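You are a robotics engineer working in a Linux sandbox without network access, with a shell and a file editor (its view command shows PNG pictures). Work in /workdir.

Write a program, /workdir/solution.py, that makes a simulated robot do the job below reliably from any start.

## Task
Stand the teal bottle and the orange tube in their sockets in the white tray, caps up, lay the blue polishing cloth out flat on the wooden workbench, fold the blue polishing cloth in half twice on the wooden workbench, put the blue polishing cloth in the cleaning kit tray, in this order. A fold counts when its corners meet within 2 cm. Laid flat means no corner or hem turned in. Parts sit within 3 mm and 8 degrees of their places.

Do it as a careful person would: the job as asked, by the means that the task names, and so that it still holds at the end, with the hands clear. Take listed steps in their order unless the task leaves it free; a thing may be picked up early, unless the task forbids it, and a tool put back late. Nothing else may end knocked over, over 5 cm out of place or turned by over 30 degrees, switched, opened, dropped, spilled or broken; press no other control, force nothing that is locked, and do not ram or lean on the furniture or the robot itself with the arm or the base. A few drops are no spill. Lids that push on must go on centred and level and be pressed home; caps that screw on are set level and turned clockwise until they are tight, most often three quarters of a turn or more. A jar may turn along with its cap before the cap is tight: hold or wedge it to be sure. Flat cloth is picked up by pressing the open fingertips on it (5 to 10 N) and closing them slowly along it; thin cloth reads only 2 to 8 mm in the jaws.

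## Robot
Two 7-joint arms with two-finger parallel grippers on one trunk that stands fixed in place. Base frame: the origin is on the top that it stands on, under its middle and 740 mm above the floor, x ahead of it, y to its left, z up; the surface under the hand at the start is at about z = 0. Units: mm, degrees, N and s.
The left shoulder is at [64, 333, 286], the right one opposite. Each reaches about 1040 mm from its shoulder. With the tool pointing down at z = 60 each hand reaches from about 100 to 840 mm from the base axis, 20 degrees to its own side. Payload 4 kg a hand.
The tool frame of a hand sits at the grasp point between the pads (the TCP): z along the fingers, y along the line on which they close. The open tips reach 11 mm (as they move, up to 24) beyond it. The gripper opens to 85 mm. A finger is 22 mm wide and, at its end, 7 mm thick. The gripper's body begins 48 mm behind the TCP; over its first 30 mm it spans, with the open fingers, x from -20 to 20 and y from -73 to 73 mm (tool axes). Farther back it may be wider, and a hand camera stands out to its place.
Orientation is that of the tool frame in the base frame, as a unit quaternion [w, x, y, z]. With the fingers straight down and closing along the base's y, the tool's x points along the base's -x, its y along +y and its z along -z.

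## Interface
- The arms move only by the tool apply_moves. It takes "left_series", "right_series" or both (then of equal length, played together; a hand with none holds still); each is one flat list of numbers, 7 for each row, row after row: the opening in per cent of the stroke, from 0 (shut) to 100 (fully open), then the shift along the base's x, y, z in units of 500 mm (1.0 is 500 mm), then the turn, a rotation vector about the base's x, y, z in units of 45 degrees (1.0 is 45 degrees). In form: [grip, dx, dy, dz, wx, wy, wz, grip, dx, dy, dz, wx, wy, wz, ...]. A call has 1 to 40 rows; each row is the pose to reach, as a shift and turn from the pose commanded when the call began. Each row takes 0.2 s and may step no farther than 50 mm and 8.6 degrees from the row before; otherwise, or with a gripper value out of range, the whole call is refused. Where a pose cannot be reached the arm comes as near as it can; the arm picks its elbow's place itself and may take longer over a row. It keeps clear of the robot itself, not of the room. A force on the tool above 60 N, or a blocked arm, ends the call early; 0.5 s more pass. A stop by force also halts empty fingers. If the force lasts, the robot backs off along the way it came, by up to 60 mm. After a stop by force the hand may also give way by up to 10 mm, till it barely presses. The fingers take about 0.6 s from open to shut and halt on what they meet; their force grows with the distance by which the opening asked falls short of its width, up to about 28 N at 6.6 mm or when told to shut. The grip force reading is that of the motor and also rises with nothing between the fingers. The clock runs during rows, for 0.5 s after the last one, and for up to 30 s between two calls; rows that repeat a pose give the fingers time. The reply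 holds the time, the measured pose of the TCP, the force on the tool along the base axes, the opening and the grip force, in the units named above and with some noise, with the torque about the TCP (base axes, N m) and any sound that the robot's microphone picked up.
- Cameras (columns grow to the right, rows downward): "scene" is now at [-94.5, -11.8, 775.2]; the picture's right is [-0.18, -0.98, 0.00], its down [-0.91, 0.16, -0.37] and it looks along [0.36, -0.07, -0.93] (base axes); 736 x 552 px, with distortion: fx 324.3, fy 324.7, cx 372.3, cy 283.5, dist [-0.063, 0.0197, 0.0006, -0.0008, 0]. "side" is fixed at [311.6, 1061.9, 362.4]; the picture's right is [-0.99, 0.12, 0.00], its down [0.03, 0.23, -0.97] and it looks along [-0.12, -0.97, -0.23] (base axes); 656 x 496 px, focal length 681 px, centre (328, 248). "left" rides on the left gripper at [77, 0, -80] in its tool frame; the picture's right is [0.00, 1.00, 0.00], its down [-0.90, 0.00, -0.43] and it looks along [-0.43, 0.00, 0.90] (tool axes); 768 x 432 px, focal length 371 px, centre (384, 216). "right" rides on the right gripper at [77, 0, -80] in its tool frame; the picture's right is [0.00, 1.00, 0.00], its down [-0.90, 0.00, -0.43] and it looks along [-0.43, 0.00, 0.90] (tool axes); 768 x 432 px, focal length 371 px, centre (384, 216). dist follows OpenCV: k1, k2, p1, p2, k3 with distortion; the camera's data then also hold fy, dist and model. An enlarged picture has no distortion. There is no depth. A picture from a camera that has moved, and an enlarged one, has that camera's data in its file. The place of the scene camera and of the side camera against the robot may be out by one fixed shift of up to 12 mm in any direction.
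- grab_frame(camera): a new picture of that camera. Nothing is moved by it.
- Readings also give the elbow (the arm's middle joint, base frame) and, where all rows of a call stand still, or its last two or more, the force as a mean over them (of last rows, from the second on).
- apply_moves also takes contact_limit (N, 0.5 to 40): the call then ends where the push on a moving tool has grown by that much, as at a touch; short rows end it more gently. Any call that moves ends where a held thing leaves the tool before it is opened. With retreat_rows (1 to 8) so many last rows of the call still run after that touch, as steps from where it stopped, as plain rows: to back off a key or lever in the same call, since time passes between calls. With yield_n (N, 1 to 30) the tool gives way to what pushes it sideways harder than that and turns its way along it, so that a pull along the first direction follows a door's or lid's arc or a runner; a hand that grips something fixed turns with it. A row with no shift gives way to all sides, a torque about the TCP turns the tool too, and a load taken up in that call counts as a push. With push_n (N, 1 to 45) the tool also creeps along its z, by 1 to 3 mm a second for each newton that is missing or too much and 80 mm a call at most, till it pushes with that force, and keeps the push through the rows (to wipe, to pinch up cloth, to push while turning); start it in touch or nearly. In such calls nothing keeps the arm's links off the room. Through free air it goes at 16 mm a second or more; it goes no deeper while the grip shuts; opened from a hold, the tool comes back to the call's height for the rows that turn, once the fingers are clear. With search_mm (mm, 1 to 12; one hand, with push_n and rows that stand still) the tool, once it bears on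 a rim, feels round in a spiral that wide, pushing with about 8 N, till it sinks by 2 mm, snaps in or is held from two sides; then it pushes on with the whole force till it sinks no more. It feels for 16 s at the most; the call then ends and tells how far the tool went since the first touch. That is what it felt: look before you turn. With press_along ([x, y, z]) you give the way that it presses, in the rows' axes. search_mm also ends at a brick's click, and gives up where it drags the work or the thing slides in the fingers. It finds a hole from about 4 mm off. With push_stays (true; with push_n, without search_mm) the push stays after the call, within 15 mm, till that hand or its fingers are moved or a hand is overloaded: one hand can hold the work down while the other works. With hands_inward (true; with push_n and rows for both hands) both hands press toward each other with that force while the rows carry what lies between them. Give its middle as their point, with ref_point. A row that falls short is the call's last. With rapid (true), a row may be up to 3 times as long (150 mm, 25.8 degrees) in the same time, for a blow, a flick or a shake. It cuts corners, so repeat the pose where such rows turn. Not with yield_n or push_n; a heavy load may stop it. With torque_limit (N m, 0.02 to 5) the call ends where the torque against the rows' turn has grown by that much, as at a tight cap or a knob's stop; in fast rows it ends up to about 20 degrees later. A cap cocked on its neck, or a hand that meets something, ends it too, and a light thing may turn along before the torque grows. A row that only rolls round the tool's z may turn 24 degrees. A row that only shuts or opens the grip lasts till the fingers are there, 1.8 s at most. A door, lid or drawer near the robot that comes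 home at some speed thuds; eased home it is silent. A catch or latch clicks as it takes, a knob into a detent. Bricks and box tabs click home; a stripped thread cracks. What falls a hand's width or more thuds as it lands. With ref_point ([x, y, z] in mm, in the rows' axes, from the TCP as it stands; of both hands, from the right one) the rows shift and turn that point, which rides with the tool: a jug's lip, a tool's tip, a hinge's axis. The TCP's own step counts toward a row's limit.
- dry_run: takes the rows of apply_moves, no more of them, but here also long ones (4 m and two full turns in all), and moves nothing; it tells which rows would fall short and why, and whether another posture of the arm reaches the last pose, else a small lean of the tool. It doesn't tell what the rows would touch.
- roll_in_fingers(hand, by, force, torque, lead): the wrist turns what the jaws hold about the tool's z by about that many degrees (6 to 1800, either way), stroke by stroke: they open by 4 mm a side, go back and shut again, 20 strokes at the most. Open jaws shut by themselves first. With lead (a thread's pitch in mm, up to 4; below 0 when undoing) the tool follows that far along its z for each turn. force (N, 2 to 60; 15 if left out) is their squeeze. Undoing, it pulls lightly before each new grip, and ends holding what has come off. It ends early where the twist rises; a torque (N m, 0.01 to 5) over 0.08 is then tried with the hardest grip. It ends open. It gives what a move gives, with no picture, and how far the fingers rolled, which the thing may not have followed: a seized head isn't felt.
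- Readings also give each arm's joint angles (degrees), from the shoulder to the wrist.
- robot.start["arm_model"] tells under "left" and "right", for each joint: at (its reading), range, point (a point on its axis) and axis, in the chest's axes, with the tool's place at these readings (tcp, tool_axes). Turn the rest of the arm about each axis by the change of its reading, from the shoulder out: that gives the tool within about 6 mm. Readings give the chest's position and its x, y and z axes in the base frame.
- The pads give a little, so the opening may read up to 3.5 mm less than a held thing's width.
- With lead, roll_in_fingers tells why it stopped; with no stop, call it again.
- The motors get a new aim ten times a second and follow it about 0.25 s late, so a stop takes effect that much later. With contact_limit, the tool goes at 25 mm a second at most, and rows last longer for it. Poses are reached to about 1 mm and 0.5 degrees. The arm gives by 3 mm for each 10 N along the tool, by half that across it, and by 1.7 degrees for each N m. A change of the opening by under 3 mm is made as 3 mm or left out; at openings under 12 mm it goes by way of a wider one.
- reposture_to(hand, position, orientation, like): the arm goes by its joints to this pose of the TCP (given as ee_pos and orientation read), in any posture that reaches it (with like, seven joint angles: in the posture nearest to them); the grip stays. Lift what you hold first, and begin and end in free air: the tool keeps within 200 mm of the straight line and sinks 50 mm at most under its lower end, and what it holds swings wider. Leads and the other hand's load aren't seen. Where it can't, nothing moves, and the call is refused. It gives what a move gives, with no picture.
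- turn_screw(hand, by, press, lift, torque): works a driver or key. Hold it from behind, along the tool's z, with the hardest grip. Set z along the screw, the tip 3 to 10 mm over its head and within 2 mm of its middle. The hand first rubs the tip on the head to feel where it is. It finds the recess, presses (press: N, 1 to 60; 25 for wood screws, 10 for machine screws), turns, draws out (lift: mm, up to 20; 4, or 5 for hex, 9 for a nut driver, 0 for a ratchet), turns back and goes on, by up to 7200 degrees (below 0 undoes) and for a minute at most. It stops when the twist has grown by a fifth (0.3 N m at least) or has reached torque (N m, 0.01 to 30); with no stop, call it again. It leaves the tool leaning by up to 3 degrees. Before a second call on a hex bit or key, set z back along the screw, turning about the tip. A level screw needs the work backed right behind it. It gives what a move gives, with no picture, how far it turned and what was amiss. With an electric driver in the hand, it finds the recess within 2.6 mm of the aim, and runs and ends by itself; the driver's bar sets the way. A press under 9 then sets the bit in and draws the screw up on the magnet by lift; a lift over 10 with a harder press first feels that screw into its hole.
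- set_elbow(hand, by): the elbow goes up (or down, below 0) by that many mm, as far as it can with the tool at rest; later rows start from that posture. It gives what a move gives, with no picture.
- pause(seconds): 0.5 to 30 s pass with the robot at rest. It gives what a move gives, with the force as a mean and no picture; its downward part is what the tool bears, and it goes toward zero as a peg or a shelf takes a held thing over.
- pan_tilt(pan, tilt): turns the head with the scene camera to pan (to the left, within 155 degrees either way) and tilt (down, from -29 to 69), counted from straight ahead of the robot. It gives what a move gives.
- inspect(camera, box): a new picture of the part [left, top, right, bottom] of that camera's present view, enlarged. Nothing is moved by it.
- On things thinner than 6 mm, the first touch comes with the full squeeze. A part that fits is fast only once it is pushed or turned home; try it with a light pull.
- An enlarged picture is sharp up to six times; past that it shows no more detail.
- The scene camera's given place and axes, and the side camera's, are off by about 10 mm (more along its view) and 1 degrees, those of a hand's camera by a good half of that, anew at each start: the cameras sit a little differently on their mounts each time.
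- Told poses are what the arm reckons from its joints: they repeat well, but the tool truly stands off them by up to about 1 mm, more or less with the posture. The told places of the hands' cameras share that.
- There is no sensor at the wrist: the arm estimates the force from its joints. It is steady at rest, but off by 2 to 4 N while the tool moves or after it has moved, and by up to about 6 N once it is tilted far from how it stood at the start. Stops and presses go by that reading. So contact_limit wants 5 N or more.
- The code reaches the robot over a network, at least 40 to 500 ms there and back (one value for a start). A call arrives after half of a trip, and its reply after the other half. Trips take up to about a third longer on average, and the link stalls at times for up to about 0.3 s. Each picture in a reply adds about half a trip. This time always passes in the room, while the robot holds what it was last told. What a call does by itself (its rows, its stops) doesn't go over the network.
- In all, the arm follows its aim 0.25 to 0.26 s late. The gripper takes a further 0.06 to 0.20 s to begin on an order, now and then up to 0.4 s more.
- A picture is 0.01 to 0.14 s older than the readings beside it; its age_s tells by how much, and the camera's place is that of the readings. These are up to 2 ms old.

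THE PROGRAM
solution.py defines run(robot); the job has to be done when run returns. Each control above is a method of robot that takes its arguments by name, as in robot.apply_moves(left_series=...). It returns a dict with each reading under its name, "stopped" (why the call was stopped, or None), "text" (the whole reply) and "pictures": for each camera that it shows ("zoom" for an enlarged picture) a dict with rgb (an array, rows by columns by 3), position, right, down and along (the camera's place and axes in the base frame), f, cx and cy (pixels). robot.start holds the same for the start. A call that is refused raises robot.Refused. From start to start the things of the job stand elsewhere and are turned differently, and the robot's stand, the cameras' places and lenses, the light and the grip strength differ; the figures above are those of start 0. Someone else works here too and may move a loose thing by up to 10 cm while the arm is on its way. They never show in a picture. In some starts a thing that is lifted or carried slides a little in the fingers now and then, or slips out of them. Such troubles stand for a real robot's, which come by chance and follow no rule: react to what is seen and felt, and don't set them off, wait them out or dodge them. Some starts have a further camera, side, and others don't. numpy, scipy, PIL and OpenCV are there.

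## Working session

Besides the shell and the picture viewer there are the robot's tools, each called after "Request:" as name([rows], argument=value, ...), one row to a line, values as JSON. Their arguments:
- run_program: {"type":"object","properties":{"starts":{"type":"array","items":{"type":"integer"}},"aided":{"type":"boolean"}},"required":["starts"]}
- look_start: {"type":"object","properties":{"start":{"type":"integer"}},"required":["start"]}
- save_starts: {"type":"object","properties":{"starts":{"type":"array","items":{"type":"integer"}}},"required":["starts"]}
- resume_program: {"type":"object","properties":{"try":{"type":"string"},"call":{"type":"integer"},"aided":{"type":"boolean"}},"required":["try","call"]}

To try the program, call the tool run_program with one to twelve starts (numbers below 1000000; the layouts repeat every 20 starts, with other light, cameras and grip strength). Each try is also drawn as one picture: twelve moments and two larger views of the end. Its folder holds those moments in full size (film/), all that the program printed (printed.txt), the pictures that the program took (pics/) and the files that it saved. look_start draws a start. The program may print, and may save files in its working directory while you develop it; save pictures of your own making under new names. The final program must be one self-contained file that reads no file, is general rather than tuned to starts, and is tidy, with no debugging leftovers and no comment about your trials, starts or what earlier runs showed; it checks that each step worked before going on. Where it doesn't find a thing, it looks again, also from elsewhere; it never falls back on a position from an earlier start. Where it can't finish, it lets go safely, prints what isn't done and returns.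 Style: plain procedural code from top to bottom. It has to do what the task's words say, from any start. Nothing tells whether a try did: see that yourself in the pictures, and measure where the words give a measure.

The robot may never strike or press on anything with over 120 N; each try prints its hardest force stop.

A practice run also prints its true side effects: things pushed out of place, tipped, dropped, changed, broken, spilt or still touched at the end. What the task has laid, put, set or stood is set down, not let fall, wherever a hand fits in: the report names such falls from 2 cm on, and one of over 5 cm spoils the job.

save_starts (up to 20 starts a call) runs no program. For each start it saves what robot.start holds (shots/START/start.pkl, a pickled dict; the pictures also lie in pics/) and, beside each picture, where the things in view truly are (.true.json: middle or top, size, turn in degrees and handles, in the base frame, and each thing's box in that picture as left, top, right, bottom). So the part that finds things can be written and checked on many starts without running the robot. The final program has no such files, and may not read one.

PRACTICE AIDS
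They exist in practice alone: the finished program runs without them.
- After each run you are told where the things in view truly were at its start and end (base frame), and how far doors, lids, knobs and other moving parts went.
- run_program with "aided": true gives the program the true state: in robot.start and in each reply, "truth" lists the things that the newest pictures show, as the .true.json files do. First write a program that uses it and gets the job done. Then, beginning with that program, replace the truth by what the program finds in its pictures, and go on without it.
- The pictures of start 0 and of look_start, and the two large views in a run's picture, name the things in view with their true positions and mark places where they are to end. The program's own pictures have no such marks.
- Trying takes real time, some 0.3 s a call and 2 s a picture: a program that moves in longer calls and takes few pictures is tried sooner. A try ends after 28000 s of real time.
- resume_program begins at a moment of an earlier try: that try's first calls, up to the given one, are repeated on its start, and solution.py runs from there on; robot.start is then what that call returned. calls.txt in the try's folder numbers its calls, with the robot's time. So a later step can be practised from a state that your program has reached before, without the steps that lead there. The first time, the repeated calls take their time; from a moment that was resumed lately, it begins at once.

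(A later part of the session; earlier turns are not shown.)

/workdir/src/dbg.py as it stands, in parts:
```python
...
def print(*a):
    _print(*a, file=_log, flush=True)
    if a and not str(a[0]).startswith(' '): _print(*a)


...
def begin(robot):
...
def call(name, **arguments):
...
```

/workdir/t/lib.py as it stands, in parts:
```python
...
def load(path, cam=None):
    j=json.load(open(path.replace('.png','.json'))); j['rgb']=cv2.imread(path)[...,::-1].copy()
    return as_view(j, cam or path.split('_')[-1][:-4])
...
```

```bash
cd /workdir; cat src/d_cloth.py src/dbg.py t/s6.py; cat mk.sh
```

```text
# ------------------------------------------------------------------- cloth

def see_cloth(view):
    """The outline of the cloth on the bench."""
    rgb, cells = overhead(view, view["position"] + 420 * view["axes"][:, 2], 450, 2, 1.0)
    found = patches(morph(coloured(rgb, "blue"), cv2.MORPH_OPEN, 3), 4000)
    if not found:
        return None
    contour = max(cv2.findContours(found[0].astype(np.uint8), cv2.RETR_EXTERNAL, cv2.CHAIN_APPROX_NONE)[0], key=len)
    return cells[contour[:, 0, 1], contour[:, 0, 0]]


def quadrilateral(outline, ahead=0.0):
    """Where the outline's four sides meet: far left, near left, near right and far right, seen toward ahead."""
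    middle, axis, _, _ = rectangle(outline)
    first = ahead + wrap(heading(axis) - ahead, 90)
    lines = []
    for angle in first + np.arange(4) * 90:
        out, along = (outline - middle) @ toward(angle), (outline - middle) @ toward(angle + 90)
        side = outline[(out > 0) & (np.abs(along) < 0.75 * along.max())]
        dx, dy, x, y = cv2.fitLine(side.astype(np.float32), cv2.DIST_HUBER, 0, 0.01, 0.01).ravel()
        lines.append((np.array([-dy, dx], float), float(dx * y - dy * x)))
    pairs = [(lines[i], lines[(i + 1) % 4]) for i in range(4)]
    return np.array([np.linalg.lstsq([a[0], b[0]], [a[1], b[1]], rcond=None)[0] for a, b in pairs])


def tipped(r, way, angle):
    """The attitude with the wrist tipped toward that way."""
    return turn(np.cross(UP, at(way, 0)) * angle) @ r


def tip_leg(hand, tip, r, opening=None):
    """A leg given by the place of the fingertips."""
    opening = state["opening"][hand] if opening is None else opening
    return leg(hand, np.asarray(tip, float) - r[:, 2] * tip_reach(opening), r, opening)


def tip_of(hand):
    p, r = pose(hand)
    return p + r[:, 2] * tip_reach(gap(hand))


def pinch(spots, width, push=6.0, step=10.0):
    """Presses the open fingertips on the cloth and closes them along it."""
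    travel({hand: [tip_leg(hand, at(xy, 80), r, width), tip_leg(hand, at(xy, 6 + 11 * abs(r[2, 0])), r, width)]
            for hand, (xy, r) in spots.items()})
    openings = [width] * 4 + list(np.linspace(width, 12, int((width - 12) / step) + 1))[1:] + [0] * 2
    play({hand: [(*pose(hand), opening) for opening in openings] for hand in spots}, push_n=push)




_print = print
_log = open('log.txt', 'w')
def print(*a):
    _print(*a, file=_log, flush=True)
    if a and not str(a[0]).startswith(' '): _print(*a)


def trace(reply, hands, goals={}):
    for h, g in goals.items():
        e = np.linalg.norm(pose(h)[0] - g[0]); a = np.linalg.norm(turn_between(pose(h)[1], g[1]))
        if (e > 12 or a > 4) and not reply['stopped']: print('  SHORT', h, round(e), round(a), np.round(joints(h)), reply['text'].splitlines()[-1][:200])
    print('  t%.0f' % reply['time'], *['%s p%s g%.1f F%s el%d' % (h[0], np.round(reply[h+'_ee_pos']).astype(int), reply[h+'_finger_gap'], np.round(reply[h+'_contact_force']).astype(int), reply[h+'_elbow'][2]) for h in hands], reply['stopped'] or '', *[k for k in reply if 'leant' in k or 'sound' in k or 'heard' in k or 'short' in k])


def begin(robot):
    s = robot.start
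    state.update(robot=robot, now=s, chest=np.array(s['chest position'], float),
                 opening={h: (0.0 if s[h+'_finger_force'] > 5 else s[h+'_finger_gap']) for h in HANDS})
    state['model'] = s.get('arm_model') or ARM_MODEL
    state.update(mount={c: np.zeros(6) for c in ('left', 'right', 'scene', 'side')}, gain={})
    for c, pic in s.get('pictures', {}).items():
        if c in ('left', 'right', 'scene'): as_view(pic, c)


ARM_MODEL = {'left': {'at': [54.74, -13.31, 27.25, 111.75, 6.13, 80.2, 150.78], 'range': [[-175.0, 175.0], [-126.0, 126.0], [-175.0, 175.0], [2.0, 145.0], [-175.0, 175.0], [-117.0, 117.0], [-175.0, 175.0]], 'point': [[60.0, 330.0, -128.3], [64.4, 333.1, 0.0], [41.6, 376.3, 204.8], [10.7, 410.3, 410.2], [187.0, 304.6, 375.3], [278.1, 253.5, 357.2], [277.9, 253.4, 189.8]], 'axis': [[0.0, 0.0, -1.0], [0.8165, 0.5773, 0.0], [-0.1329, 0.1879, 0.9732], [0.4687, 0.8771, -0.1054], [0.8604, -0.4802, -0.1706], [0.4874, 0.8732, -0.0002], [-0.0004, 0.0, -1.0]], 'slides': [False, False, False, False, False, False, False], 'tcp': [277.9, 253.4, 47.7], 'tool_axes': [[-1.0, -0.001, 0.0004], [-0.001, 1.0, 0.0], [-0.0004, 0.0, -1.0]]}, 'right': {'at': [8.71, 26.6, -30.59, 93.29, 14.6, 64.1, 136.92], 'range': [[-175.0, 175.0], [-126.0, 126.0], [-175.0, 175.0], [2.0, 145.0], [-175.0, 175.0], [-117.0, 117.0], [-175.0, 175.0]], 'point': [[60.0, -330.0, -128.3], [60.8, -335.3, 0.0], [154.9, -327.3, 188.2], [244.3, -308.1, 377.7], [377.6, -175.0, 288.3], [447.1, -109.7, 242.1], [447.0, -109.4, 74.7]], 'axis': [[0.0, 0.0, 1.0], [-0.1515, 0.9885, 0.0], [-0.4425, -0.0678, -0.8942], [-0.5802, 0.782, 0.2278], [-0.6573, -0.6147, 0.436], [-0.6827, 0.7307, 0.001], [0.0, -0.0014, 1.0]], 'slides': [False, False, False, False, False, False, False], 'tcp': [447.0, -109.2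, -67.4], 'tool_axes': [[-1.0, 0.0005, 0.0], [0.0005, 1.0, 0.0014], [0.0, 0.0014, -1.0]]}}


STARTS = {(447.1, 277.9): 0, (452.4, 453.1): 1, (459.5, 485.6): 2, (375.7, 451.9): 3, (452.2, 422.3): 4, (450.1, 402.2): 5, (458.1, 466.6): 6, (453.3, 301.3): 7, (455.9, 416.0): 8, (451.4, 491.3): 9, (455.4, 495.7): 10, (449.1, 452.9): 11, (374.7, 456.7): 12, (375.4, 511.6): 13, (373.0, 452.8): 14, (457.7, 450.5): 15, (375.9, 459.7): 16, (361.8, 403.1): 17, (454.5, 472.7): 18, (370.9, 459.3): 19}


def which():
    s = state['robot'].start
    return min(STARTS.items(), key=lambda kv: abs(kv[0][0] - s['right_ee_pos'][0]) + abs(kv[0][1] - s['left_ee_pos'][0]))[1]


_call = call
def call(name, **arguments):
    reply = _call(name, **arguments)
    if name == 'grab_frame':
        for c in reply.get('truth', []):
            if c['name'] == 'blue polishing cloth':
                state['true'] = np.array(c['own_corners'], float)
                print('  TRUTH', np.round(c['own_corners']).astype(int).tolist(), 'open', c['lies_open'], 'top', c['top_z'])
    return reply


def overview(c, name):
    p, r = viewpoint(at(np.array(c) + [0, -80], 0), -90, -40, 440)
    travel({'right': [leg('right', p, r, 85)], 'left': [leg('left', [330, 350, 180], attitude(20), 85)]})
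    o = see_cloth(look('right')); Q = quadrilateral(o); C = state['true']
    if 'shift' not in state: state['shift'] = (C[0, :2] + C[1, :2] - Q[1] - Q[2]) / 2
    return Q + state['shift']


def I(v): return ' '.join('%d' % x for x in np.round(np.ravel(v)))


def report(name, way, hands=(), hang=False):
    C = state['true']; a = UP if hang else at(way, 0); s = np.cross(UP, at(way, 0))
    g = [gap(h) for h in hands]
    if name[-1] == '1': print(name, g, 'along', I([(C[3] - C[0]) @ a, (C[2] - C[1]) @ a]), 'lat', I([(C[3] - C[0]) @ s, (C[2] - C[1]) @ s]), '=', I([np.linalg.norm(C[3] - C[0]), np.linalg.norm(C[2] - C[1])]), 'z', I(C[:, 2]))
    else: print(name, g, 'along', I((C - C.mean(0)) @ a), 'lat', I((C - C.mean(0)) @ s), '=', I(max(np.linalg.norm(p - q) for p in C for q in C)), 'z', I(C[:, 2]))


def grab(P, R, w, push):
    for attempt in range(2):
        travel({h: [tip_leg(h, at(P[h], 60), R[h], w), tip_leg(h, at(P[h], 7 + 11 * abs(R[h][2, 0])), R[h], w)] for h in P})
        play({h: [(*pose(h), o) for o in [w] * 4 + [w * .7, max(w * .4, 13), 0, 0]] for h in P}, push_n=push)
        if all(gap(h) > 1.3 for h in P): return
        print('missed', [gap(h) for h in P])
        play({h: [(*pose(h), o) for o in (12, w * .6, w + 2)] for h in P}, push_n=5)
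        w += 6
    raise Trouble('no grip')


def flat(name):
    overview((430, 20), 'flat'); C = state['true']
    side = heading(C[3] - C[0] + C[2] - C[1])
    print(name, I(C), 'sides', I([np.linalg.norm(C[i] - C[i - 1]) for i in range(4)]), 'shear %.1f' % (heading(C[0] - C[1]) - 90 - side))


def spread(s, w, ze, xe=545, yc=20):
    look('scene'); C = state['true']
    grab({'left': C[3, :2] + s * toward(-138), 'right': C[2, :2] + s * toward(92)}, {'left': attitude(-48), 'right': attitude(2)}, w, 8)
    hw = 150 - (s + w / 2) * 0.707 - 1
    X = np.array([1., 0])
    R = {h: attitude(-45 * SIDE[h]) for h in HANDS}
    if travel({h: [leg(h, at(pose(h)[0], 110)), tip_leg(h, [320, yc + SIDE[h] * hw, 200], tipped(R[h], X, 20)), tip_leg(h, [200, yc + SIDE[h] * hw, 282], tipped(R[h], X, 38))] for h in HANDS}, speed=150): raise Trouble('slip')
    travel({h: [tip_leg(h, [x, yc + SIDE[h] * hw, z], tipped(R[h], X, a)) for x, z, a in ((295, 238, 26), (470, 62, 8), (xe - 20, ze + 2, 0), (xe, ze, 0))] for h in HANDS}, speed=130)
    play({h: [(*pose(h), 40)] for h in HANDS})
    travel({h: [leg(h, at(pose(h)[0], 80))] for h in HANDS})
    flat('flat')


def lay(ends, R, way, path, name, zipper={}):
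    total = path[-1][0]
    def L(h, i):
        s, z, a = path[i]
        return tip_leg(h, at(ends[h] + (s - total) * way, z + zipper.get(h, 0) * (1, 1, .4, 0, 0)[i]), tipped(R[h], way, a))
    lift = {h: [tip_leg(h, at(tip_of(h), path[0][1] + 5), R[h]), L(h, 0)] for h in ends}
    if travel(lift, speed=140): raise Trouble('slip')
    if name[0] != ' ': look('scene'); report('hang' + name, way, ends, True)
    travel({h: [L(h, i) for i in range(1, len(path))] for h in ends}, speed=110)


def let_go(R, way, opening):
    play({h: [(*pose(h), opening)] for h in R})
    travel({h: [leg(h, pose(h)[0] - 30 * pose(h)[1][:, 2] + at(8 * way, 0)), leg(h, at(pose(h)[0] + at(25 * way, 0), 110), R[h])] for h in R})


OLD = ((0, 145, 0), (35, 112, 6), (135, 35, 16), (165, 18, 18), (185, 8, 20))
NEW = ((0, 135, 25), (120, 98, 25), (170, 60, 22), (205, 22, 20), (220, 8, 20))


def dragged(C0, way):
    look('scene'); print('drag', I((state['true'] - C0)[:, :2] @ way))


def fold1(w, push, off):
    C0 = state['true']; C = C0[:, :2]
    side = heading(C[3] - C[0] + C[2] - C[1]); al = heading(C[0] - C[1]) - 90
    u = toward(al + 90); way = toward(al)
    M = (C[0] + C[1]) / 2 + 144.5 * toward(side)
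    R = {'left': attitude(al + 90), 'right': attitude(al - 90)}
    P = {h: M + SIDE[h] * 130 * u + off[h == 'right'] * way for h in HANDS}
    grab(P, R, w, push); g = [gap(h) for h in HANDS]
    lay({h: P[h] + way * (450 - M[0]) for h in HANDS}, R, way, ((0, 132, 18), (110, 98, 18), (160, 58, 15), (192, 24, 15), (207, 7, 15)), ' 1')
    let_go(R, way, 30)
    Q = overview((390, 20), 'fold1'); print(g); report('fold1', way)
    return Q


def fold2(Q, w, push, inset):
    C0 = state['true']; C = C0[:, :2]
    way = unit(C[0] + C[3] - C[1] - C[2]); al = heading(way) - 90; n = toward(al)
    R = {'right': attitude(al, 6), 'left': attitude(al + 180, 6)}
    P = {'left': (Q[0] + Q[3]) / 2 - 18 * n, 'right': C.mean(0) + inset * n}
    travel({'left': [leg('left', [450, 250, 150], attitude(150))], 'right': [leg('right', [330, -100, 170], attitude(-20))]})
    grab(P, R, w, push); dragged(C0, way)
    lay({h: P[h] + way * 75 for h in P}, R, way, ((0, 128, 25), (120, 90, 25), (165, 56, 22), (197, 22, 20), (212, 8, 20)), '2')
    let_go(R, way, 34)
    travel({'left': [leg('left', [450, 300, 150], attitude(110))]})
    Q = overview((390, 20), 'fold2'); report('fold2', way)
    return Q


def to_tray(Q, inset, w, aside, centre):
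    C0 = state['true']
    a, b = Q[0], Q[1]
    al = heading(a - b); u = toward(al + 90)
    grab({'right': (a + b) / 2 - inset * u - aside * toward(al)}, {'right': attitude(al)}, w, 10); dragged(C0, u)
    way = np.array([1., 0]); R = attitude(-90)
    def L(x, z, a): return tip_leg('right', at(centre + x * way + [0, aside], z), tipped(R, way, a))
    if travel({'right': [tip_leg('right', at(tip_of('right'), 170), pose('right')[1]), L(-160, 170, 22), L(-160, 120, 25)]}, speed=140): raise Trouble('slip')
    look('scene'); report('hang3', way, ['right'], True)
    travel({'right': [L(-70, 108, 22), L(-5, 58, 15), L(80 - inset, 16, 8)]}, speed=110)
    let_go({'right': R}, way * .3, w * .6)
    view_from(at(centre, 0), -60, -20, 330)
    report('tray', way); print('t', state['now']['time'])


ORDER = [0, 1, 2, 4, 5, 6, 7, 8, 9, 10, 11, 12]


def run(robot):
    begin(robot)
    i = ORDER.index(which())
    v = (((60, 68)[i % 2], 9, ((0, 0), (4, -4), (-4, 4))[i // 4]), ((66, 74, 82)[i % 3], 10, (18, 28)[i // 6]), ((44, 68, 0), (50, 80, 0), (44, 68, 22), (50, 80, 22))[i % 4])
    print('V', v)
    lower_elbows()
    try:
        spread(7, 54, 24)
        Q = fold1(*v[0])
        Q = fold2(Q, *v[1])
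        to_tray(Q, *v[2], np.array([340., -353]))
    except Trouble as e:
        print('TROUBLE', e)
#!/bin/bash
cd /workdir; cat src/[a-z]_*.py src/dbg.py "$1" > solution.py; python3 -c "import ast;ast.parse(open('solution.py').read())"
```

```bash
cd /workdir; cat src/b_sight.py src/c_parts.py; cat t/p2.py
```

```text
# ----------------------------------------------------------------- cameras

def project(view, points):
    """Pixels of base-frame points in a picture."""
    local = (np.asarray(points, float) - view["position"]) @ view["axes"]
    depth = np.maximum(local[..., 2], 1.0)
    x, y = local[..., 0] / depth, local[..., 1] / depth
    if view.get("dist") is not None:
        k1, k2, p1, p2, k3 = view["dist"]
        s = x * x + y * y
        bend = 1 + k1 * s + k2 * s ** 2 + k3 * s ** 3
        x, y = x * bend + 2 * p1 * x * y + p2 * (s + 2 * x * x), y * bend + p1 * (s + 2 * y * y) + 2 * p2 * x * y
    return np.stack([view["cx"] - 0.5 + view["f"] * x, view["cy"] - 0.5 + view.get("fy", view["f"]) * y], -1)


def redraw(view, points):
    """The picture's colours at a grid of base-frame points; black where it shows nothing."""
    pixels = project(view, points).astype(np.float32)
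    return cv2.remap(view["rgb"], pixels[..., 0], pixels[..., 1], cv2.INTER_LINEAR)


def overhead(view, centre, half, z, step):
    """The picture redrawn on the level plane z, with the base-frame place of each cell."""
    offsets = np.arange(-half, half + step / 2, step)
    cells = np.stack(np.meshgrid(centre[0] + offsets, centre[1] + offsets, indexing="ij"), -1)
    return redraw(view, np.dstack([cells, np.full(cells.shape[:2], float(z))])), cells


def remounted(view, error):
    """The view with its camera shifted and turned on its mount."""
    position, axes = view["told"]
    return dict(view, position=position + axes @ error[:3], axes=axes @ turn(error[3:]))


def as_view(picture, camera):
    """A picture with the colour cast and the known error of the mount taken out."""
    told = (np.array(picture["position"], float), np.array([picture[k] for k in ("right", "down", "along")]).T)
    view = remounted(dict(picture, told=told, rgb=picture["rgb"].astype(np.float32) / 255), state["mount"][camera])
    if camera not in state["gain"]:
        bench = overhead(view, (400, 0), 300, 0, 4)[0].reshape(-1, 3)
        state["gain"][camera] = WOOD / np.median(bench[(bench[:, 0] > 0.15) & (bench[:, 0] > 1.15 * bench[:, 2])], 0)
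    view["rgb"] *= state["gain"][camera]
    return view


def look(camera):
    return as_view(call("grab_frame", camera=camera)["pictures"][camera], camera)


def viewpoint(target, yaw, lean, distance):
    """The hand's pose from which its camera looks at the target."""
    r = attitude(yaw, lean)
    return np.asarray(target, float) - r @ (CAMERA + unit([-0.43, 0, 0.90]) * distance), r


def coloured(rgb, name):
    hue, saturation, value = np.moveaxis(cv2.cvtColor(rgb, cv2.COLOR_RGB2HSV), -1, 0)
    hues, saturations, dimmest = COLOURS[name]
    return ((hue >= hues[0]) & (hue <= hues[1]) & (saturation >= saturations[0])
            & (saturation <= saturations[1]) & (value >= dimmest))


def patches(mask, least):
    """The connected parts of a mask with at least that many cells, largest first."""
    count, labels, stats, _ = cv2.connectedComponentsWithStats(mask.astype(np.uint8))
    order = sorted(range(1, count), key=lambda i: -stats[i, cv2.CC_STAT_AREA])
    return [labels == i for i in order if stats[i, cv2.CC_STAT_AREA] >= least]


def morph(mask, operation, size):
    kernel = cv2.getStructuringElement(cv2.MORPH_ELLIPSE, (size, size))
    return cv2.morphologyEx(mask.astype(np.uint8), operation, kernel) > 0


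def hull(mask):
    return cv2.fillConvexPoly(np.zeros(mask.shape, np.uint8), cv2.convexHull(cv2.findNonZero(mask.astype(np.uint8))), 1) > 0


def rectangle(points):
    """Middle, unit vector of the long side, length and width of the tightest rectangle."""
    corners = cv2.boxPoints(cv2.minAreaRect(np.asarray(points, np.float32))).astype(float)
    long, short = sorted([corners[1] - corners[0], corners[2] - corners[1]], key=np.linalg.norm, reverse=True)
    return corners.mean(0), unit(long), np.linalg.norm(long), np.linalg.norm(short)


def view_from(target, yaw, lean, distance):
    """Takes the right hand to a viewpoint, at a safe height, and looks."""
    p, r = viewpoint(target, yaw, lean, distance)
    swing("right", p, yaw, lean)
    return look("right")


def search(see, first=None):
    """Looks over the bench with the right hand until something is seen."""
    places = [(380, -230), (360, -450), (380, 0), (520, -300), (330, -660), (220, -170), (520, -50)]
    for place in ([] if first is None else [first]) + places:
        try:
            found = see(view_from(at(place, 0), 0, -10, 350))
        except Trouble:
            continue
        if found is not None:
            return found
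    return None


# ------------------------------------------------------------ tray, sockets

def see_tray(view, z=30.0):
    """The white tray's rectangle and the middles of the coloured rings in it, widest first."""
    rgb, cells = overhead(view, view["position"] + 300 * view["axes"][:, 2], 420, z, 1.0)
    for white in patches(coloured(rgb, "white"), 12000):
        inside = hull(white)
        rings = patches(morph(coloured(rgb, "bright") & morph(inside, cv2.MORPH_ERODE, 11), cv2.MORPH_OPEN, 3), 300)
        rings = [cells[hull(ring)] for ring in rings]
        rings = [ring.mean(0) for ring in rings if rectangle(ring)[2] < 75 and rectangle(ring)[3] > 22]
        if len(rings) == 2:
            return rectangle(cells[inside]), rings
    return None


def see_ring(view, guess, reach=14.0):
    """Middle, inner and outer radius of a ring's top, on the plane of the guess, and how plain it is."""
    step, half = 0.25, 50.0
    rgb, _ = overhead(view, guess, half, guess[2], step)
    shades = cv2.GaussianBlur(np.log(rgb + 0.05), (0, 0), 1.5)
    shades = np.dstack([shades.mean(2), 2 * (shades[..., 0] - shades[..., 1]), 2 * (shades[..., 2] - shades[..., 1])])
    slopes = np.gradient(shades, axis=0), np.gradient(shades, axis=1)
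    spokes = toward(np.arange(0, 360, 7.5)).T

    def best(middles, radii):
        points = ((middles[:, None, None] + radii[:, None, None] * spokes + half) / step).astype(np.float32)
        points = points.reshape(len(middles), -1, 2)
        along = [cv2.remap(s, points[..., 1], points[..., 0], cv2.INTER_LINEAR).reshape(len(middles), len(radii), -1, 3)
                 for s in slopes]
        edge = np.sqrt(np.linalg.norm(along[0] * spokes[:, :1] + along[1] * spokes[:, 1:], axis=-1)).mean(-1)
        apart = radii[None, :] - radii[:, None]
        pairs = (edge[:, :, None] + edge[:, None, :]) * ((apart > 3.5) & (apart < 12))
        i, inner, outer = np.unravel_index(pairs.argmax(), pairs.shape)
        return middles[i], radii[inner], radii[outer], pairs.max() / (2 * np.median(edge))

    def grid(extent, pitch):
        line = np.arange(-extent, extent + pitch / 2, pitch)
        return np.stack(np.meshgrid(line, line), -1).reshape(-1, 2)

    middle, inner, outer, plainness = best(grid(reach, 0.7), np.arange(7.0, 32.0, 0.5))
    close = np.arange(-0.6, 0.61, 0.1)
    middle, inner, outer, _ = best(middle + grid(0.7, 0.07), np.r_[inner + close, outer + close])
    return at(guess[:2] + middle, guess[2]), inner, outer, plainness


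def fit_mount(sightings, rings):
    """The camera's error on its mount and the rings' places that best explain all sightings."""
    def misses(x):
        pixels = [project(remounted(view, x[:6]), x[6 + 3 * i:9 + 3 * i]) - pixel for view, i, pixel in sightings]
        return np.r_[np.ravel(pixels), x[:3] / 8, x[3:6] / 1.0]

    fit = least_squares(misses, np.r_[np.zeros(6), np.ravel(rings)], loss="soft_l1")
    return fit.x[:6], fit.x[6:].reshape(-1, 3), np.abs(fit.fun[:-6])


def survey_tray(first=None):
    """Finds the tray and its sockets, and from several views of them the right camera's error."""
    for _ in range(3):
        found = search(see_tray, (360, -420) if first is None else first)
        if found is None:
            break
        rings = [at(ring, 30) for ring in found[1]]
        middle = at(np.mean(rings, 0), 0)
        sightings = []
        for yaw, lean, distance, aside in ((0, -20, 230, 90), (0, -5, 240, -110), (-55, -30, 220, 0), (-115, -5, 240, 40)):
            view = view_from(middle + at(aside * toward(yaw + 90), 0), yaw, lean, distance)
            for i, guess in enumerate(rings):
                top, _, _, plainness = see_ring(view, guess)
                print('  ring', i, np.round(top, 1), round(plainness, 2)) #DBG
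                if plainness > 1.6:
                    sightings.append((view, i, project(view, top)))
        if len(sightings) >= 7:
            error, rings, misses = fit_mount(sightings, rings)
            print('  mount', np.round(error, 2), np.round(rings, 1).tolist(), np.round(misses.max(), 2)) #DBG
            if misses.max() < 2.0:
                state["mount"]["right"] = error
                return list(rings)
        first = middle[:2]
    raise Trouble("the tray's sockets were not found")


# ----------------------------------------------------------- bottle and tube

def see_part(view, colour, radius=12.0):
    """A lying part's foot, the way to its white cap, its radius and the length of its coloured body."""
    rgb, cells = overhead(view, view["position"] + 250 * view["axes"][:, 2], 400, radius, 1.0)
    found = patches(morph(morph(coloured(rgb, colour), cv2.MORPH_OPEN, 3), cv2.MORPH_CLOSE, 7), 350)
    found = [rectangle(cells[patch]) for patch in found]
    found = [box for box in found if 12 < box[3] < 55 and 1.7 * box[3] < box[2] < 135]
    if not found:
        return None
    middle, axis, _, width = found[0]
    for _ in range(2):
        rgb, cells = overhead(view, middle, 90, width / 2, 0.4)
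        body = cells[hull(patches(morph(morph(coloured(rgb, colour), cv2.MORPH_OPEN, 5), cv2.MORPH_CLOSE, 17), 1)[0])]
        middle, axis, length, width = rectangle(body)
    axis = np.linalg.svd(body - body.mean(0), full_matrices=False)[2][0]
    along, across = (cells - middle) @ axis, np.abs((cells - middle) @ [-axis[1], axis[0]])
    white = coloured(rgb, "white")
    caps = []
    for end in (1, -1):
        strip = (end * along > length / 2 + 1) & (end * along < length / 2 + 9)
        caps.append(white[strip & (across < 5)].mean()
                    - white[strip & (across > width / 2 + 3) & (across < width / 2 + 9)].mean())
    if max(caps) < 0.3:
        return None
    axis = axis if caps[0] > caps[1] else -axis
    return dict(foot=middle - axis * length / 2, axis=axis, radius=width / 2, length=length)


def pick_part(colour):
    """Grips the lying part across its body, the camera on the cap's side. Gives how it is held."""
    part = search(lambda view: see_part(view, colour))
    for _ in range(4):
        if part is None:
            return None
        middle = part["foot"] + part["axis"] * part["length"] / 2
        yaw = wrap(heading(-part["axis"]) + 110) - 110
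        seen, part = part, see_part(view_from(at(middle, 0), yaw, -20, 200), colour)
        print('  part', part) #DBG
        if part is not None and np.linalg.norm(part["foot"] - seen["foot"]) < 25 and part["axis"] @ seen["axis"] > 0.9:
            break
    yaw += wrap(heading(-part["axis"]) - yaw)
    radius, height = part["radius"], max(40.0, 0.62 * part["length"])
    spot = at(part["foot"] + height * part["axis"], radius)
    lean = float(np.clip((WALL - 25 - spot[0]) / 5.4, 3, 20)) if part["axis"][0] > 0.5 else 20.0
    r = attitude(yaw, lean)
    beyond = tip_reach(2 * radius) - (radius - 1.5 - 11 * np.sin(np.radians(lean))) / np.cos(np.radians(lean))
    grasp = spot - beyond * r[:, 2]
    opening = 2 * radius + 26
    move("right", grasp + UP * (2 * radius + 12), r, opening)
    if move("right", grasp, r, opening, contact_limit=10):
        move("right", grasp + UP * 80)
        return None
    set_fingers("right", 0)
    if abs(gap("right") - 2 * radius + 1) > 4.5:
        set_fingers("right", opening)
        move("right", grasp + UP * 80)
        return None
    look("right") #DBG
    return dict(spot=spot, yaw=yaw, lean=lean, beyond=beyond, height=height, radius=radius)


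def upright_pose(held, foot, yaw):
    """The hand's pose that stands the held part with its foot at that place."""
    r = attitude(yaw, held["lean"] - 90)
    return foot + UP * held["height"] - held["beyond"] * r[:, 2], r


def seat_part(held, socket):
    """Carries the held part over its socket, turns it upright and lowers it in. True if it went in."""
    move("right", pose("right")[0] + UP * 110)
    for yaw in (-105, -90, -120, -75):
        route = [leg("right", at(held["spot"] + (socket - held["spot"]) * min(1, 1.5 * share), 190),
                     attitude(held["yaw"] + (yaw - held["yaw"]) * share, held["lean"] - 90 * share ** 2))
                 for share in (1 / 3, 2 / 3, 1)] + [leg("right", *upright_pose(held, socket + UP * 15, yaw))]
        if end_posture("right", route) is not None:
            break
    travel({"right": route})
    look("right") #DBG
    seated = upright_pose(held, at(socket, 4), yaw)
    move("right", seated[0], seated[1], contact_limit=6)
    if pose("right")[0][2] > seated[0][2] + 6:
        play({"right": [(*pose("right"), 0)] * 2}, push_n=10, search_mm=6, press_along=[0, 0, -1])
        print(state['now']['text'][-500:]) #DBG
    print('  left', np.round(pose("right")[0] - seated[0], 1)) #DBG
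    look("right") #DBG
    if pose("right")[0][2] > seated[0][2] + 13:
        return False
    set_fingers("right", 2 * held["radius"] + 18)
    p, r = pose("right")
    back = p - 45 * r[:, 2] + UP * 10
    travel({"right": [leg("right", back), leg("right", at(back, 190)), leg("right", at(socket, 210), attitude(yaw + 20, -20), STROKE)]})
    return True




def run(robot):
    begin(robot)
    if robot.start['time'] < 1: lower_elbows()
    rings = survey_tray()
    for colour, ring in (('orange', rings[1]), ('teal', rings[0])):
        held = pick_part(colour)
        print(held)
        if not held: continue
        if not seat_part(held, ring): return
    view_from(at(np.mean(rings, 0), 0), -40, -10, 300)
```

```bash
cd /workdir; cat t/ov.py t/lib.py t/fake3.py; python3 t/ov.py 020 170 300; ls runs | tail -15; ls runs/020_start0 runs/020_start0/pics | head -60
```

```text
# ov.py run [half]: overhead crops of all overview pictures (camera high), one row a start
import sys
exec(open('/workdir/t/lib.py').read())
run=sys.argv[1]; half=int(sys.argv[2]) if len(sys.argv)>2 else 190; px=int(sys.argv[3]) if len(sys.argv)>3 else 300
rows=[]
for d in sorted(glob.glob(f'/workdir/runs/{run}_*'),key=lambda d:int(d.split('start')[-1])):
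    k=int(d.split('start')[-1]); F=sorted(glob.glob(d+'/pics/*_right.png')); ims=[]
    fresh(0); state['gain']={}; load(F[0])
    for f in F:
        if '000_' in f: continue
        v=load(f)
        if v['position'][2]<300 or v['axes'][2,2]>-0.92: continue
        rgb,c=overhead(v,(400,-100),500,1,2); P=patches(coloured(rgb,'blue'),2000)
        if not P: continue
        m=rectangle(c[P[0]])[0]
        im=overhead(v,m,half,1,2*half/px)[0][::-1,::-1].copy(); cv2.putText(im,f'{k} {f[-13:-10]}',(4,16),0,.55,(1,1,0),2); ims.append(im)
    if ims: rows.append(ims)
n=max(map(len,rows)); flat=[i for r in rows for i in r+[r[0]*0]*(n-len(r))]
show(flat,n*max(1,1900//(n*px)))
import pickle, glob, json, time, numpy as np, cv2
exec(''.join(open(f).read() for f in sorted(glob.glob('/workdir/src/[a-z]_*.py'))))
np.set_printoptions(precision=2, suppress=True, linewidth=160)
def fresh(k=0):
    s=pickle.load(open(f'/workdir/shots/{k}/start.pkl','rb'))
    state.update(now=s, chest=np.array(s['chest position'],float), model=s['arm_model'], opening={h:85 for h in HANDS}, mount={c: np.zeros(6) for c in ('left','right','scene','side')}, gain={})
    return {c:as_view(s['pictures'][c],c) for c in ('left','right','scene')}
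def load(path, cam=None):
    j=json.load(open(path.replace('.png','.json'))); j['rgb']=cv2.imread(path)[...,::-1].copy()
    return as_view(j, cam or path.split('_')[-1][:-4])
def show(ims, cols=3, out='/workdir/v/a.png'):
    ims=[(np.clip(i,0,1)*255).astype(np.uint8)[...,::-1] if i.dtype!=np.uint8 else i[...,::-1] for i in ims]
    h=max(i.shape[0] for i in ims); w=max(i.shape[1] for i in ims)
    ims=[np.pad(i,((0,h-i.shape[0]),(0,w-i.shape[1]),(0,0))) for i in ims]
    while len(ims)%cols: ims.append(ims[0]*0)
    cv2.imwrite(out,np.vstack([np.hstack(ims[i:i+cols]) for i in range(0,len(ims),cols)]))
import sys; sys.path.insert(0,'/workdir/t')
from fake import *
def sq(x0,x1,y0,y1): return np.array([[x1,y1],[x0,y1],[x0,y0],[x1,y0]],float)
Qs=[sq(280,570,-125,165),sq(312,457,-125,165),sq(312,457,-80,65)]
Ts=[[[280,165,0],[280,-125,0],[570,-125,0],[570,165,0]],[[315,165,0],[315,-125,0],[315,-125,0],[315,165,0]],[[315,-80,0]]*4]
G['see_cloth']=lambda v:0
f=Fake(int(sys.argv[1]),[[[296,162,13],[351,89,1],[385,-76,1],[431,176,1]]]*2)
if 0: Qs.insert(0,Qs[0]); Ts.insert(0,Ts[0])
def quad(o):
    f.truths=[Ts.pop(0)]; G['state']['true']=np.array(f.truths[0],float); return Qs.pop(0)
G['quadrilateral']=quad
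G['state']['shift']=0
G['run'](f)
019_start7
019_start8
019_start9
020_start0
020_start1
020_start10
020_start11
020_start12
020_start2
020_start4
020_start5
020_start6
020_start7
020_start8
020_start9
runs/020_start0:
calls.txt
film
film.png
log.txt
pics
printed.txt
solution.py

runs/020_start0/pics:
000_left.json
000_left.png
000_right.json
000_right.png
000_scene.json
000_scene.png
000_side.json
000_side.png
009_scene.json
009_scene.png
021_right.json
021_right.png
036_right.json
036_right.png
044_scene.json
044_scene.png
046_scene.json
046_scene.png
054_right.json
054_right.png
058_scene.json
058_scene.png
062_scene.json
062_scene.png
068_right.json
068_right.png
```

View /workdir/v/a.png

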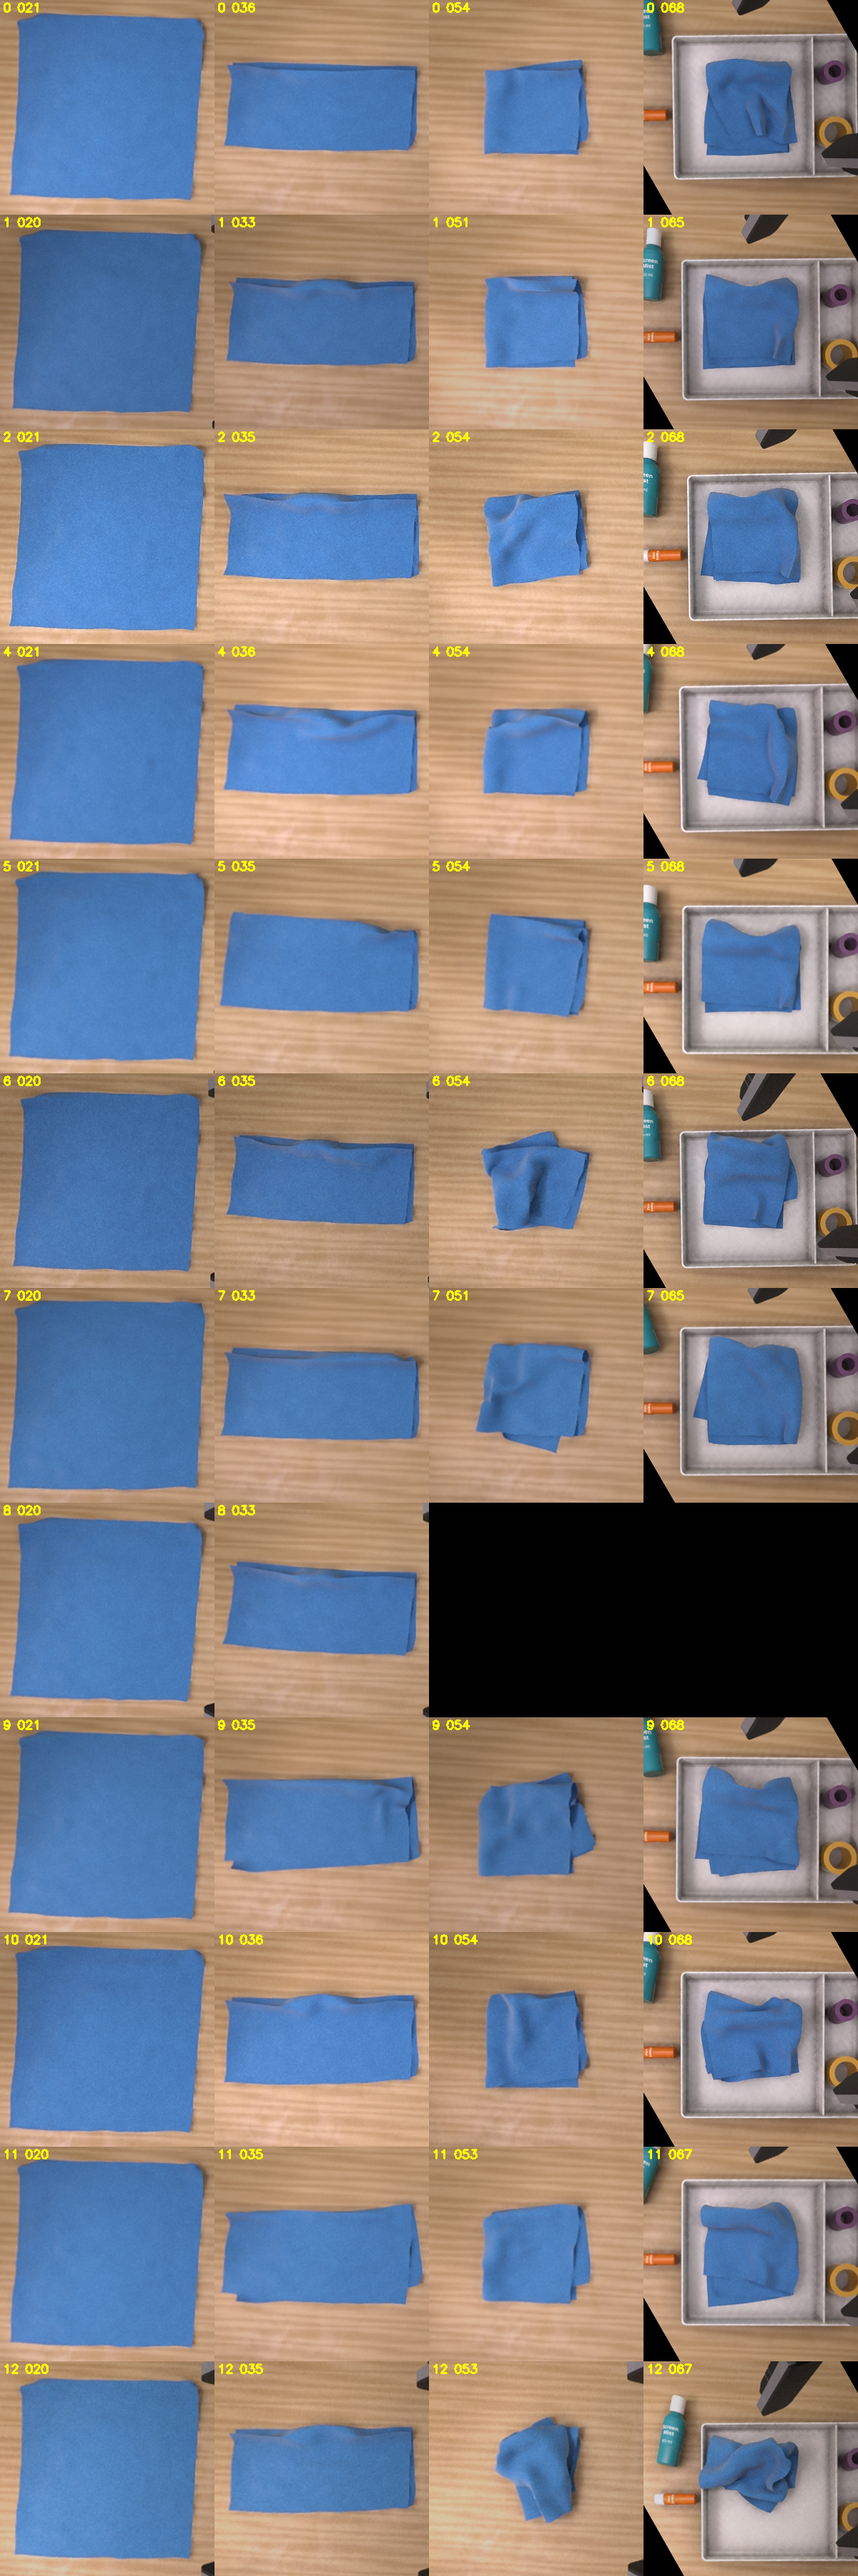

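```bash
cd /workdir
for k in 0 1 2 4 5 7; do grep -v '^ ' runs/020_start$k/log.txt | grep -v '^flat\|^t '; done; python3 - <<'E'
import json,glob
j=json.load(open(glob.glob('/workdir/shots/0/pics/*scene.true.json')[0]))
for c in (j if isinstance(j,list) else j.get('things',j)):
    if 'cloth' in c['name']: print(c)
E
which gcc cc g++ clang; nproc; python3 -c "import numba" 
```

```text
V ((60, 9, (0, 0)), (66, 10, 18), (44, 68, 0))
[2.4, 2.4]
fold1 [] along 5 8 lat -11 -7 = 12 11 z 7 8 9 4
drag -28 34 32 -26
hang2 [3.1, 3.1] along -1 6 -7 1 lat 11 -3 -10 2 = 57 z 7 14 1 9
fold2 [] along 4 4 -11 3 lat 11 1 -14 2 = 30 z 1 11 7 1
drag 27 25 29 27
hang3 [3.1] along -18 28 -6 -4 lat 16 -30 2 13 = 99 z 1 47 13 15
tray [] along -12 6 0 6 lat 14 -30 -1 17 = 49 z 5 13 14 5
V ((68, 9, (0, 0)), (74, 10, 18), (50, 80, 0))
[2.4, 2.4]
fold1 [] along 6 6 lat -11 -10 = 13 12 z 5 8 9 3
drag -29 29 30 -25
hang2 [2.4, 2.7] along -2 6 -6 1 lat 12 -6 -7 0 = 50 z 5 13 1 8
fold2 [] along 7 1 -12 4 lat 11 -3 -6 -2 = 26 z 1 11 8 1
drag 26 32 30 27
hang3 [3.5] along -14 18 0 -4 lat 10 -2 -2 -6 = 46 z 11 43 24 20
tray [] along -8 12 0 -4 lat 11 -1 -5 -5 = 25 z 5 15 16 6
V ((60, 9, (0, 0)), (82, 10, 18), (44, 68, 22))
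[2.4, 2.4]
fold1 [] along 3 5 lat -12 -13 = 13 16 z 9 8 1 5
drag -33 39 39 -29
hang2 [2.4, 4.1] along -5 14 -5 -3 lat 0 0 1 -2 = 38 z 5 24 5 7
fold2 [] along -1 9 -5 -3 lat -7 10 -2 -1 = 20 z 1 9 4 1
drag 25 28 29 29
hang3 [3.6] along -8 16 -3 -5 lat 12 -4 -2 -5 = 52 z 28 52 33 31
tray [] along 3 7 -5 -4 lat 17 -6 -8 -4 = 27 z 5 14 12 6
V ((68, 9, (0, 0)), (66, 10, 18), (50, 80, 22))
[3.2, 3.2]
fold1 [] along 7 5 lat -13 -11 = 15 12 z 7 7 7 3
drag -31 31 29 -27
hang2 [10.1, 3.2] along 2 6 -8 0 lat 11 -3 -1 -7 = 54 z 11 15 1 9
fold2 [] along 7 4 -12 1 lat 9 2 -2 -8 = 22 z 1 9 4 1
drag 41 42 41 39
hang3 [6.8] along 0 8 -10 3 lat 11 -3 -1 -7 = 33 z 38 46 28 41
tray [] along 12 0 -14 2 lat 14 -2 -4 -7 = 31 z 5 14 8 5
V ((60, 9, (4, -4)), (74, 10, 18), (44, 68, 0))
[5.3, 2.0]
fold1 [] along 9 5 lat -11 -11 = 15 12 z 6 7 8 3
drag -33 43 39 -30
hang2 [3.6, 3.1] along -3 14 -5 -5 lat 6 3 -2 -8 = 50 z 9 26 7 7
fold2 [] along -1 12 -6 -5 lat 5 6 -4 -7 = 23 z 1 10 10 1
drag 24 24 27 24
hang3 [4.8] along -12 16 0 -4 lat 0 7 -1 -6 = 42 z 17 45 28 24
tray [] along -7 11 -2 -3 lat 2 6 -4 -3 = 21 z 5 14 15 6
V ((60, 9, (4, -4)), (66, 10, 28), (44, 68, 22))
[2.3, 2.3]
fold1 [] along 9 3 lat -9 -8 = 14 9 z 9 7 8 4
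drag -40 37 39 -26
hang2 [2.3, 2.7] along 11 5 -11 -5 lat 24 -7 -8 -9 = 65 z 23 17 1 7
fold2 [] along 26 -3 -16 -6 lat 23 -4 -7 -11 = 52 z 1 10 6 1
drag 24 31 26 22
hang3 [2.7] along -2 15 -4 -8 lat -2 3 6 -8 = 53 z 17 34 15 11
tray [] along 26 1 -12 -14 lat 20 -6 -5 -10 = 50 z 5 14 12 5
{'name': 'blue polishing cloth', 'centre': [364.0, 90.0, 16.0], 'corners': [[288.0, 146.0, 1.0], [385.0, -76.0, 1.0], [459.0, 14.0, 1.0], [431.0, 176.0, 1.0]], 'top_z': 52.0, 'own_corners': [[296.0, 162.0, 13.0], [351.0, 89.0, 1.0], [385.0, -76.0, 1.0], [431.0, 176.0, 1.0]], 'lies_open': 0.36, 'box': [264, 204, 360, 269]}
2which: no gcc in (/usr/local/sbin:/usr/local/bin:/usr/sbin:/usr/bin:/sbin:/bin)
which: no cc in (/usr/local/sbin:/usr/local/bin:/usr/sbin:/usr/bin:/sbin:/bin)
which: no g++ in (/usr/local/sbin:/usr/local/bin:/usr/sbin:/usr/bin:/sbin:/bin)
which: no clang in (/usr/local/sbin:/usr/local/bin:/usr/sbin:/usr/bin:/sbin:/bin)
Traceback (most recent call last):
  File "<string>", line 1, in <module>
    import numba
ModuleNotFoundError: No module named 'numba'
```

```bash
cd /workdir; cat > t/par.py <<'E'


def run(robot):
    begin(robot)
    open('a.txt','w').write('x')
    for _ in range(2): call('pause', seconds=4)
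    open('b.txt','w').write('x')
E
./mk.sh t/par.py
```

```text
(no output)
```

Request:
resume_program(try="020_start1", call=1)

```text
start 1: the program ran to its end; ended at 13 s after 2 calls; force stops 0; side effects: none; picture: runs/021_start1/film.png
truly, at the start (base frame, mm): teal mist bottle middle [441.0, -202.0, 16.0], turned -94.0 degrees; orange swab tube middle [330.0, -205.0, 9.0], turned 0.0 degrees; blue polishing cloth middle [364.0, 90.0, 16.0], its own corners [[296.0, 162.0, 13.0], [351.0, 89.0, 1.0], [385.0, -77.0, 1.0], [431.0, 175.0, 1.0]], 36% lying open; wooden workbench top [339.0, -135.0, 0.0], turned 90.0 degrees; cleaning kit tray top [340.0, -354.0, 4.0], turned 90.0 degrees; cleaning kit tray middle [340.0, -385.0, 15.0], turned -90.0 degrees
truly, at the end (base frame, mm): teal mist bottle middle [441.0, -202.0, 16.0], turned -94.0 degrees; orange swab tube middle [330.0, -205.0, 9.0], turned 0.0 degrees; blue polishing cloth middle [364.0, 90.0, 16.0], its own corners [[296.0, 162.0, 13.0], [351.0, 89.0, 1.0], [385.0, -77.0, 1.0], [431.0, 175.0, 1.0]], 36% lying open; wooden workbench top [339.0, -135.0, 0.0], turned 90.0 degrees; cleaning kit tray top [340.0, -354.0, 4.0], turned 90.0 degrees; cleaning kit tray middle [340.0, -385.0, 15.0], turned -90.0 degrees; purple t-shirt middle [468.0, -718.0, 44.0], its own corners (two of the hem, then the upper outer ends) [[562.0, -710.0, 4.0], [458.0, -737.0, 2.0], [549.0, -589.0, 12.0], [537.0, -777.0, 1.0]], the middle of its top edge [358.0, -686.0, 4.0], 12% lying open
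```

Request:
resume_program(try="020_start2", call=1)

```text
start 2: the program ran to its end; ended at 13 s after 2 calls; force stops 0; side effects: none; picture: runs/022_start2/film.png
truly, at the start (base frame, mm): teal mist bottle middle [444.0, -187.0, 16.0], turned -95.0 degrees; orange swab tube middle [330.0, -205.0, 9.0], turned 0.0 degrees; blue polishing cloth middle [364.0, 90.0, 16.0], its own corners [[296.0, 162.0, 13.0], [351.0, 89.0, 1.0], [385.0, -76.0, 1.0], [431.0, 176.0, 1.0]], 36% lying open; wooden workbench top [339.0, -135.0, 0.0], turned 90.0 degrees; cleaning kit tray top [340.0, -353.0, 4.0], turned 90.0 degrees; cleaning kit tray middle [340.0, -385.0, 15.0], turned -90.0 degrees
truly, at the end (base frame, mm): teal mist bottle middle [444.0, -187.0, 16.0], turned -95.0 degrees; orange swab tube middle [330.0, -205.0, 9.0], turned 0.0 degrees; blue polishing cloth middle [364.0, 90.0, 16.0], its own corners [[296.0, 162.0, 13.0], [351.0, 89.0, 1.0], [385.0, -76.0, 1.0], [431.0, 176.0, 1.0]], 36% lying open; wooden workbench top [339.0, -135.0, 0.0], turned 90.0 degrees; cleaning kit tray top [340.0, -353.0, 4.0], turned 90.0 degrees; cleaning kit tray middle [340.0, -385.0, 15.0], turned -90.0 degrees; purple t-shirt middle [469.0, -717.0, 44.0], its own corners (two of the hem, then the upper outer ends) [[562.0, -709.0, 4.0], [458.0, -736.0, 2.0], [549.0, -589.0, 12.0], [537.0, -777.0, 1.0]], the middle of its top edge [358.0, -686.0, 4.0], 12% lying open
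```

```bash
cd /workdir; ls -l --time-style=full-iso runs/02[12]*/ | grep -v json
```

```text
runs/021_start1/:
total 916
-rw-r--r-- 1 agent agent      1 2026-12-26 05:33:11.526836791 +0000 a.txt
-rw-r--r-- 1 agent agent      1 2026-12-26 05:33:38.068816645 +0000 b.txt
-rw-r--r-- 1 agent agent     49 1970-01-01 00:00:00.000000000 +0000 calls.txt
drwxr-xr-x 2 agent agent   4096 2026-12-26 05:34:05.008443955 +0000 film
-rw-r--r-- 1 agent agent 886141 1970-01-01 00:00:00.000000000 +0000 film.png
-rw-r--r-- 1 agent agent      0 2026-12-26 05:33:07.288441521 +0000 log.txt
-rw-r--r-- 1 agent agent      0 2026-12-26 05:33:06.781260546 +0000 printed.txt
-rw-r--r-- 1 agent agent  30887 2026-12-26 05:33:06.040374716 +0000 solution.py

runs/022_start2/:
total 888
-rw-r--r-- 1 agent agent      1 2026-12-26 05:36:48.159644748 +0000 a.txt
-rw-r--r-- 1 agent agent      1 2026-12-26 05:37:10.236192709 +0000 b.txt
-rw-r--r-- 1 agent agent     49 1970-01-01 00:00:00.000000000 +0000 calls.txt
drwxr-xr-x 2 agent agent   4096 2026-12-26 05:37:43.616453176 +0000 film
-rw-r--r-- 1 agent agent 856683 1970-01-01 00:00:00.000000000 +0000 film.png
-rw-r--r-- 1 agent agent      0 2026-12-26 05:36:44.332450675 +0000 log.txt
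-rw-r--r-- 1 agent agent      0 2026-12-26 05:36:43.512450641 +0000 printed.txt
-rw-r--r-- 1 agent agent  30887 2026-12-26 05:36:41.751829675 +0000 solution.py
```

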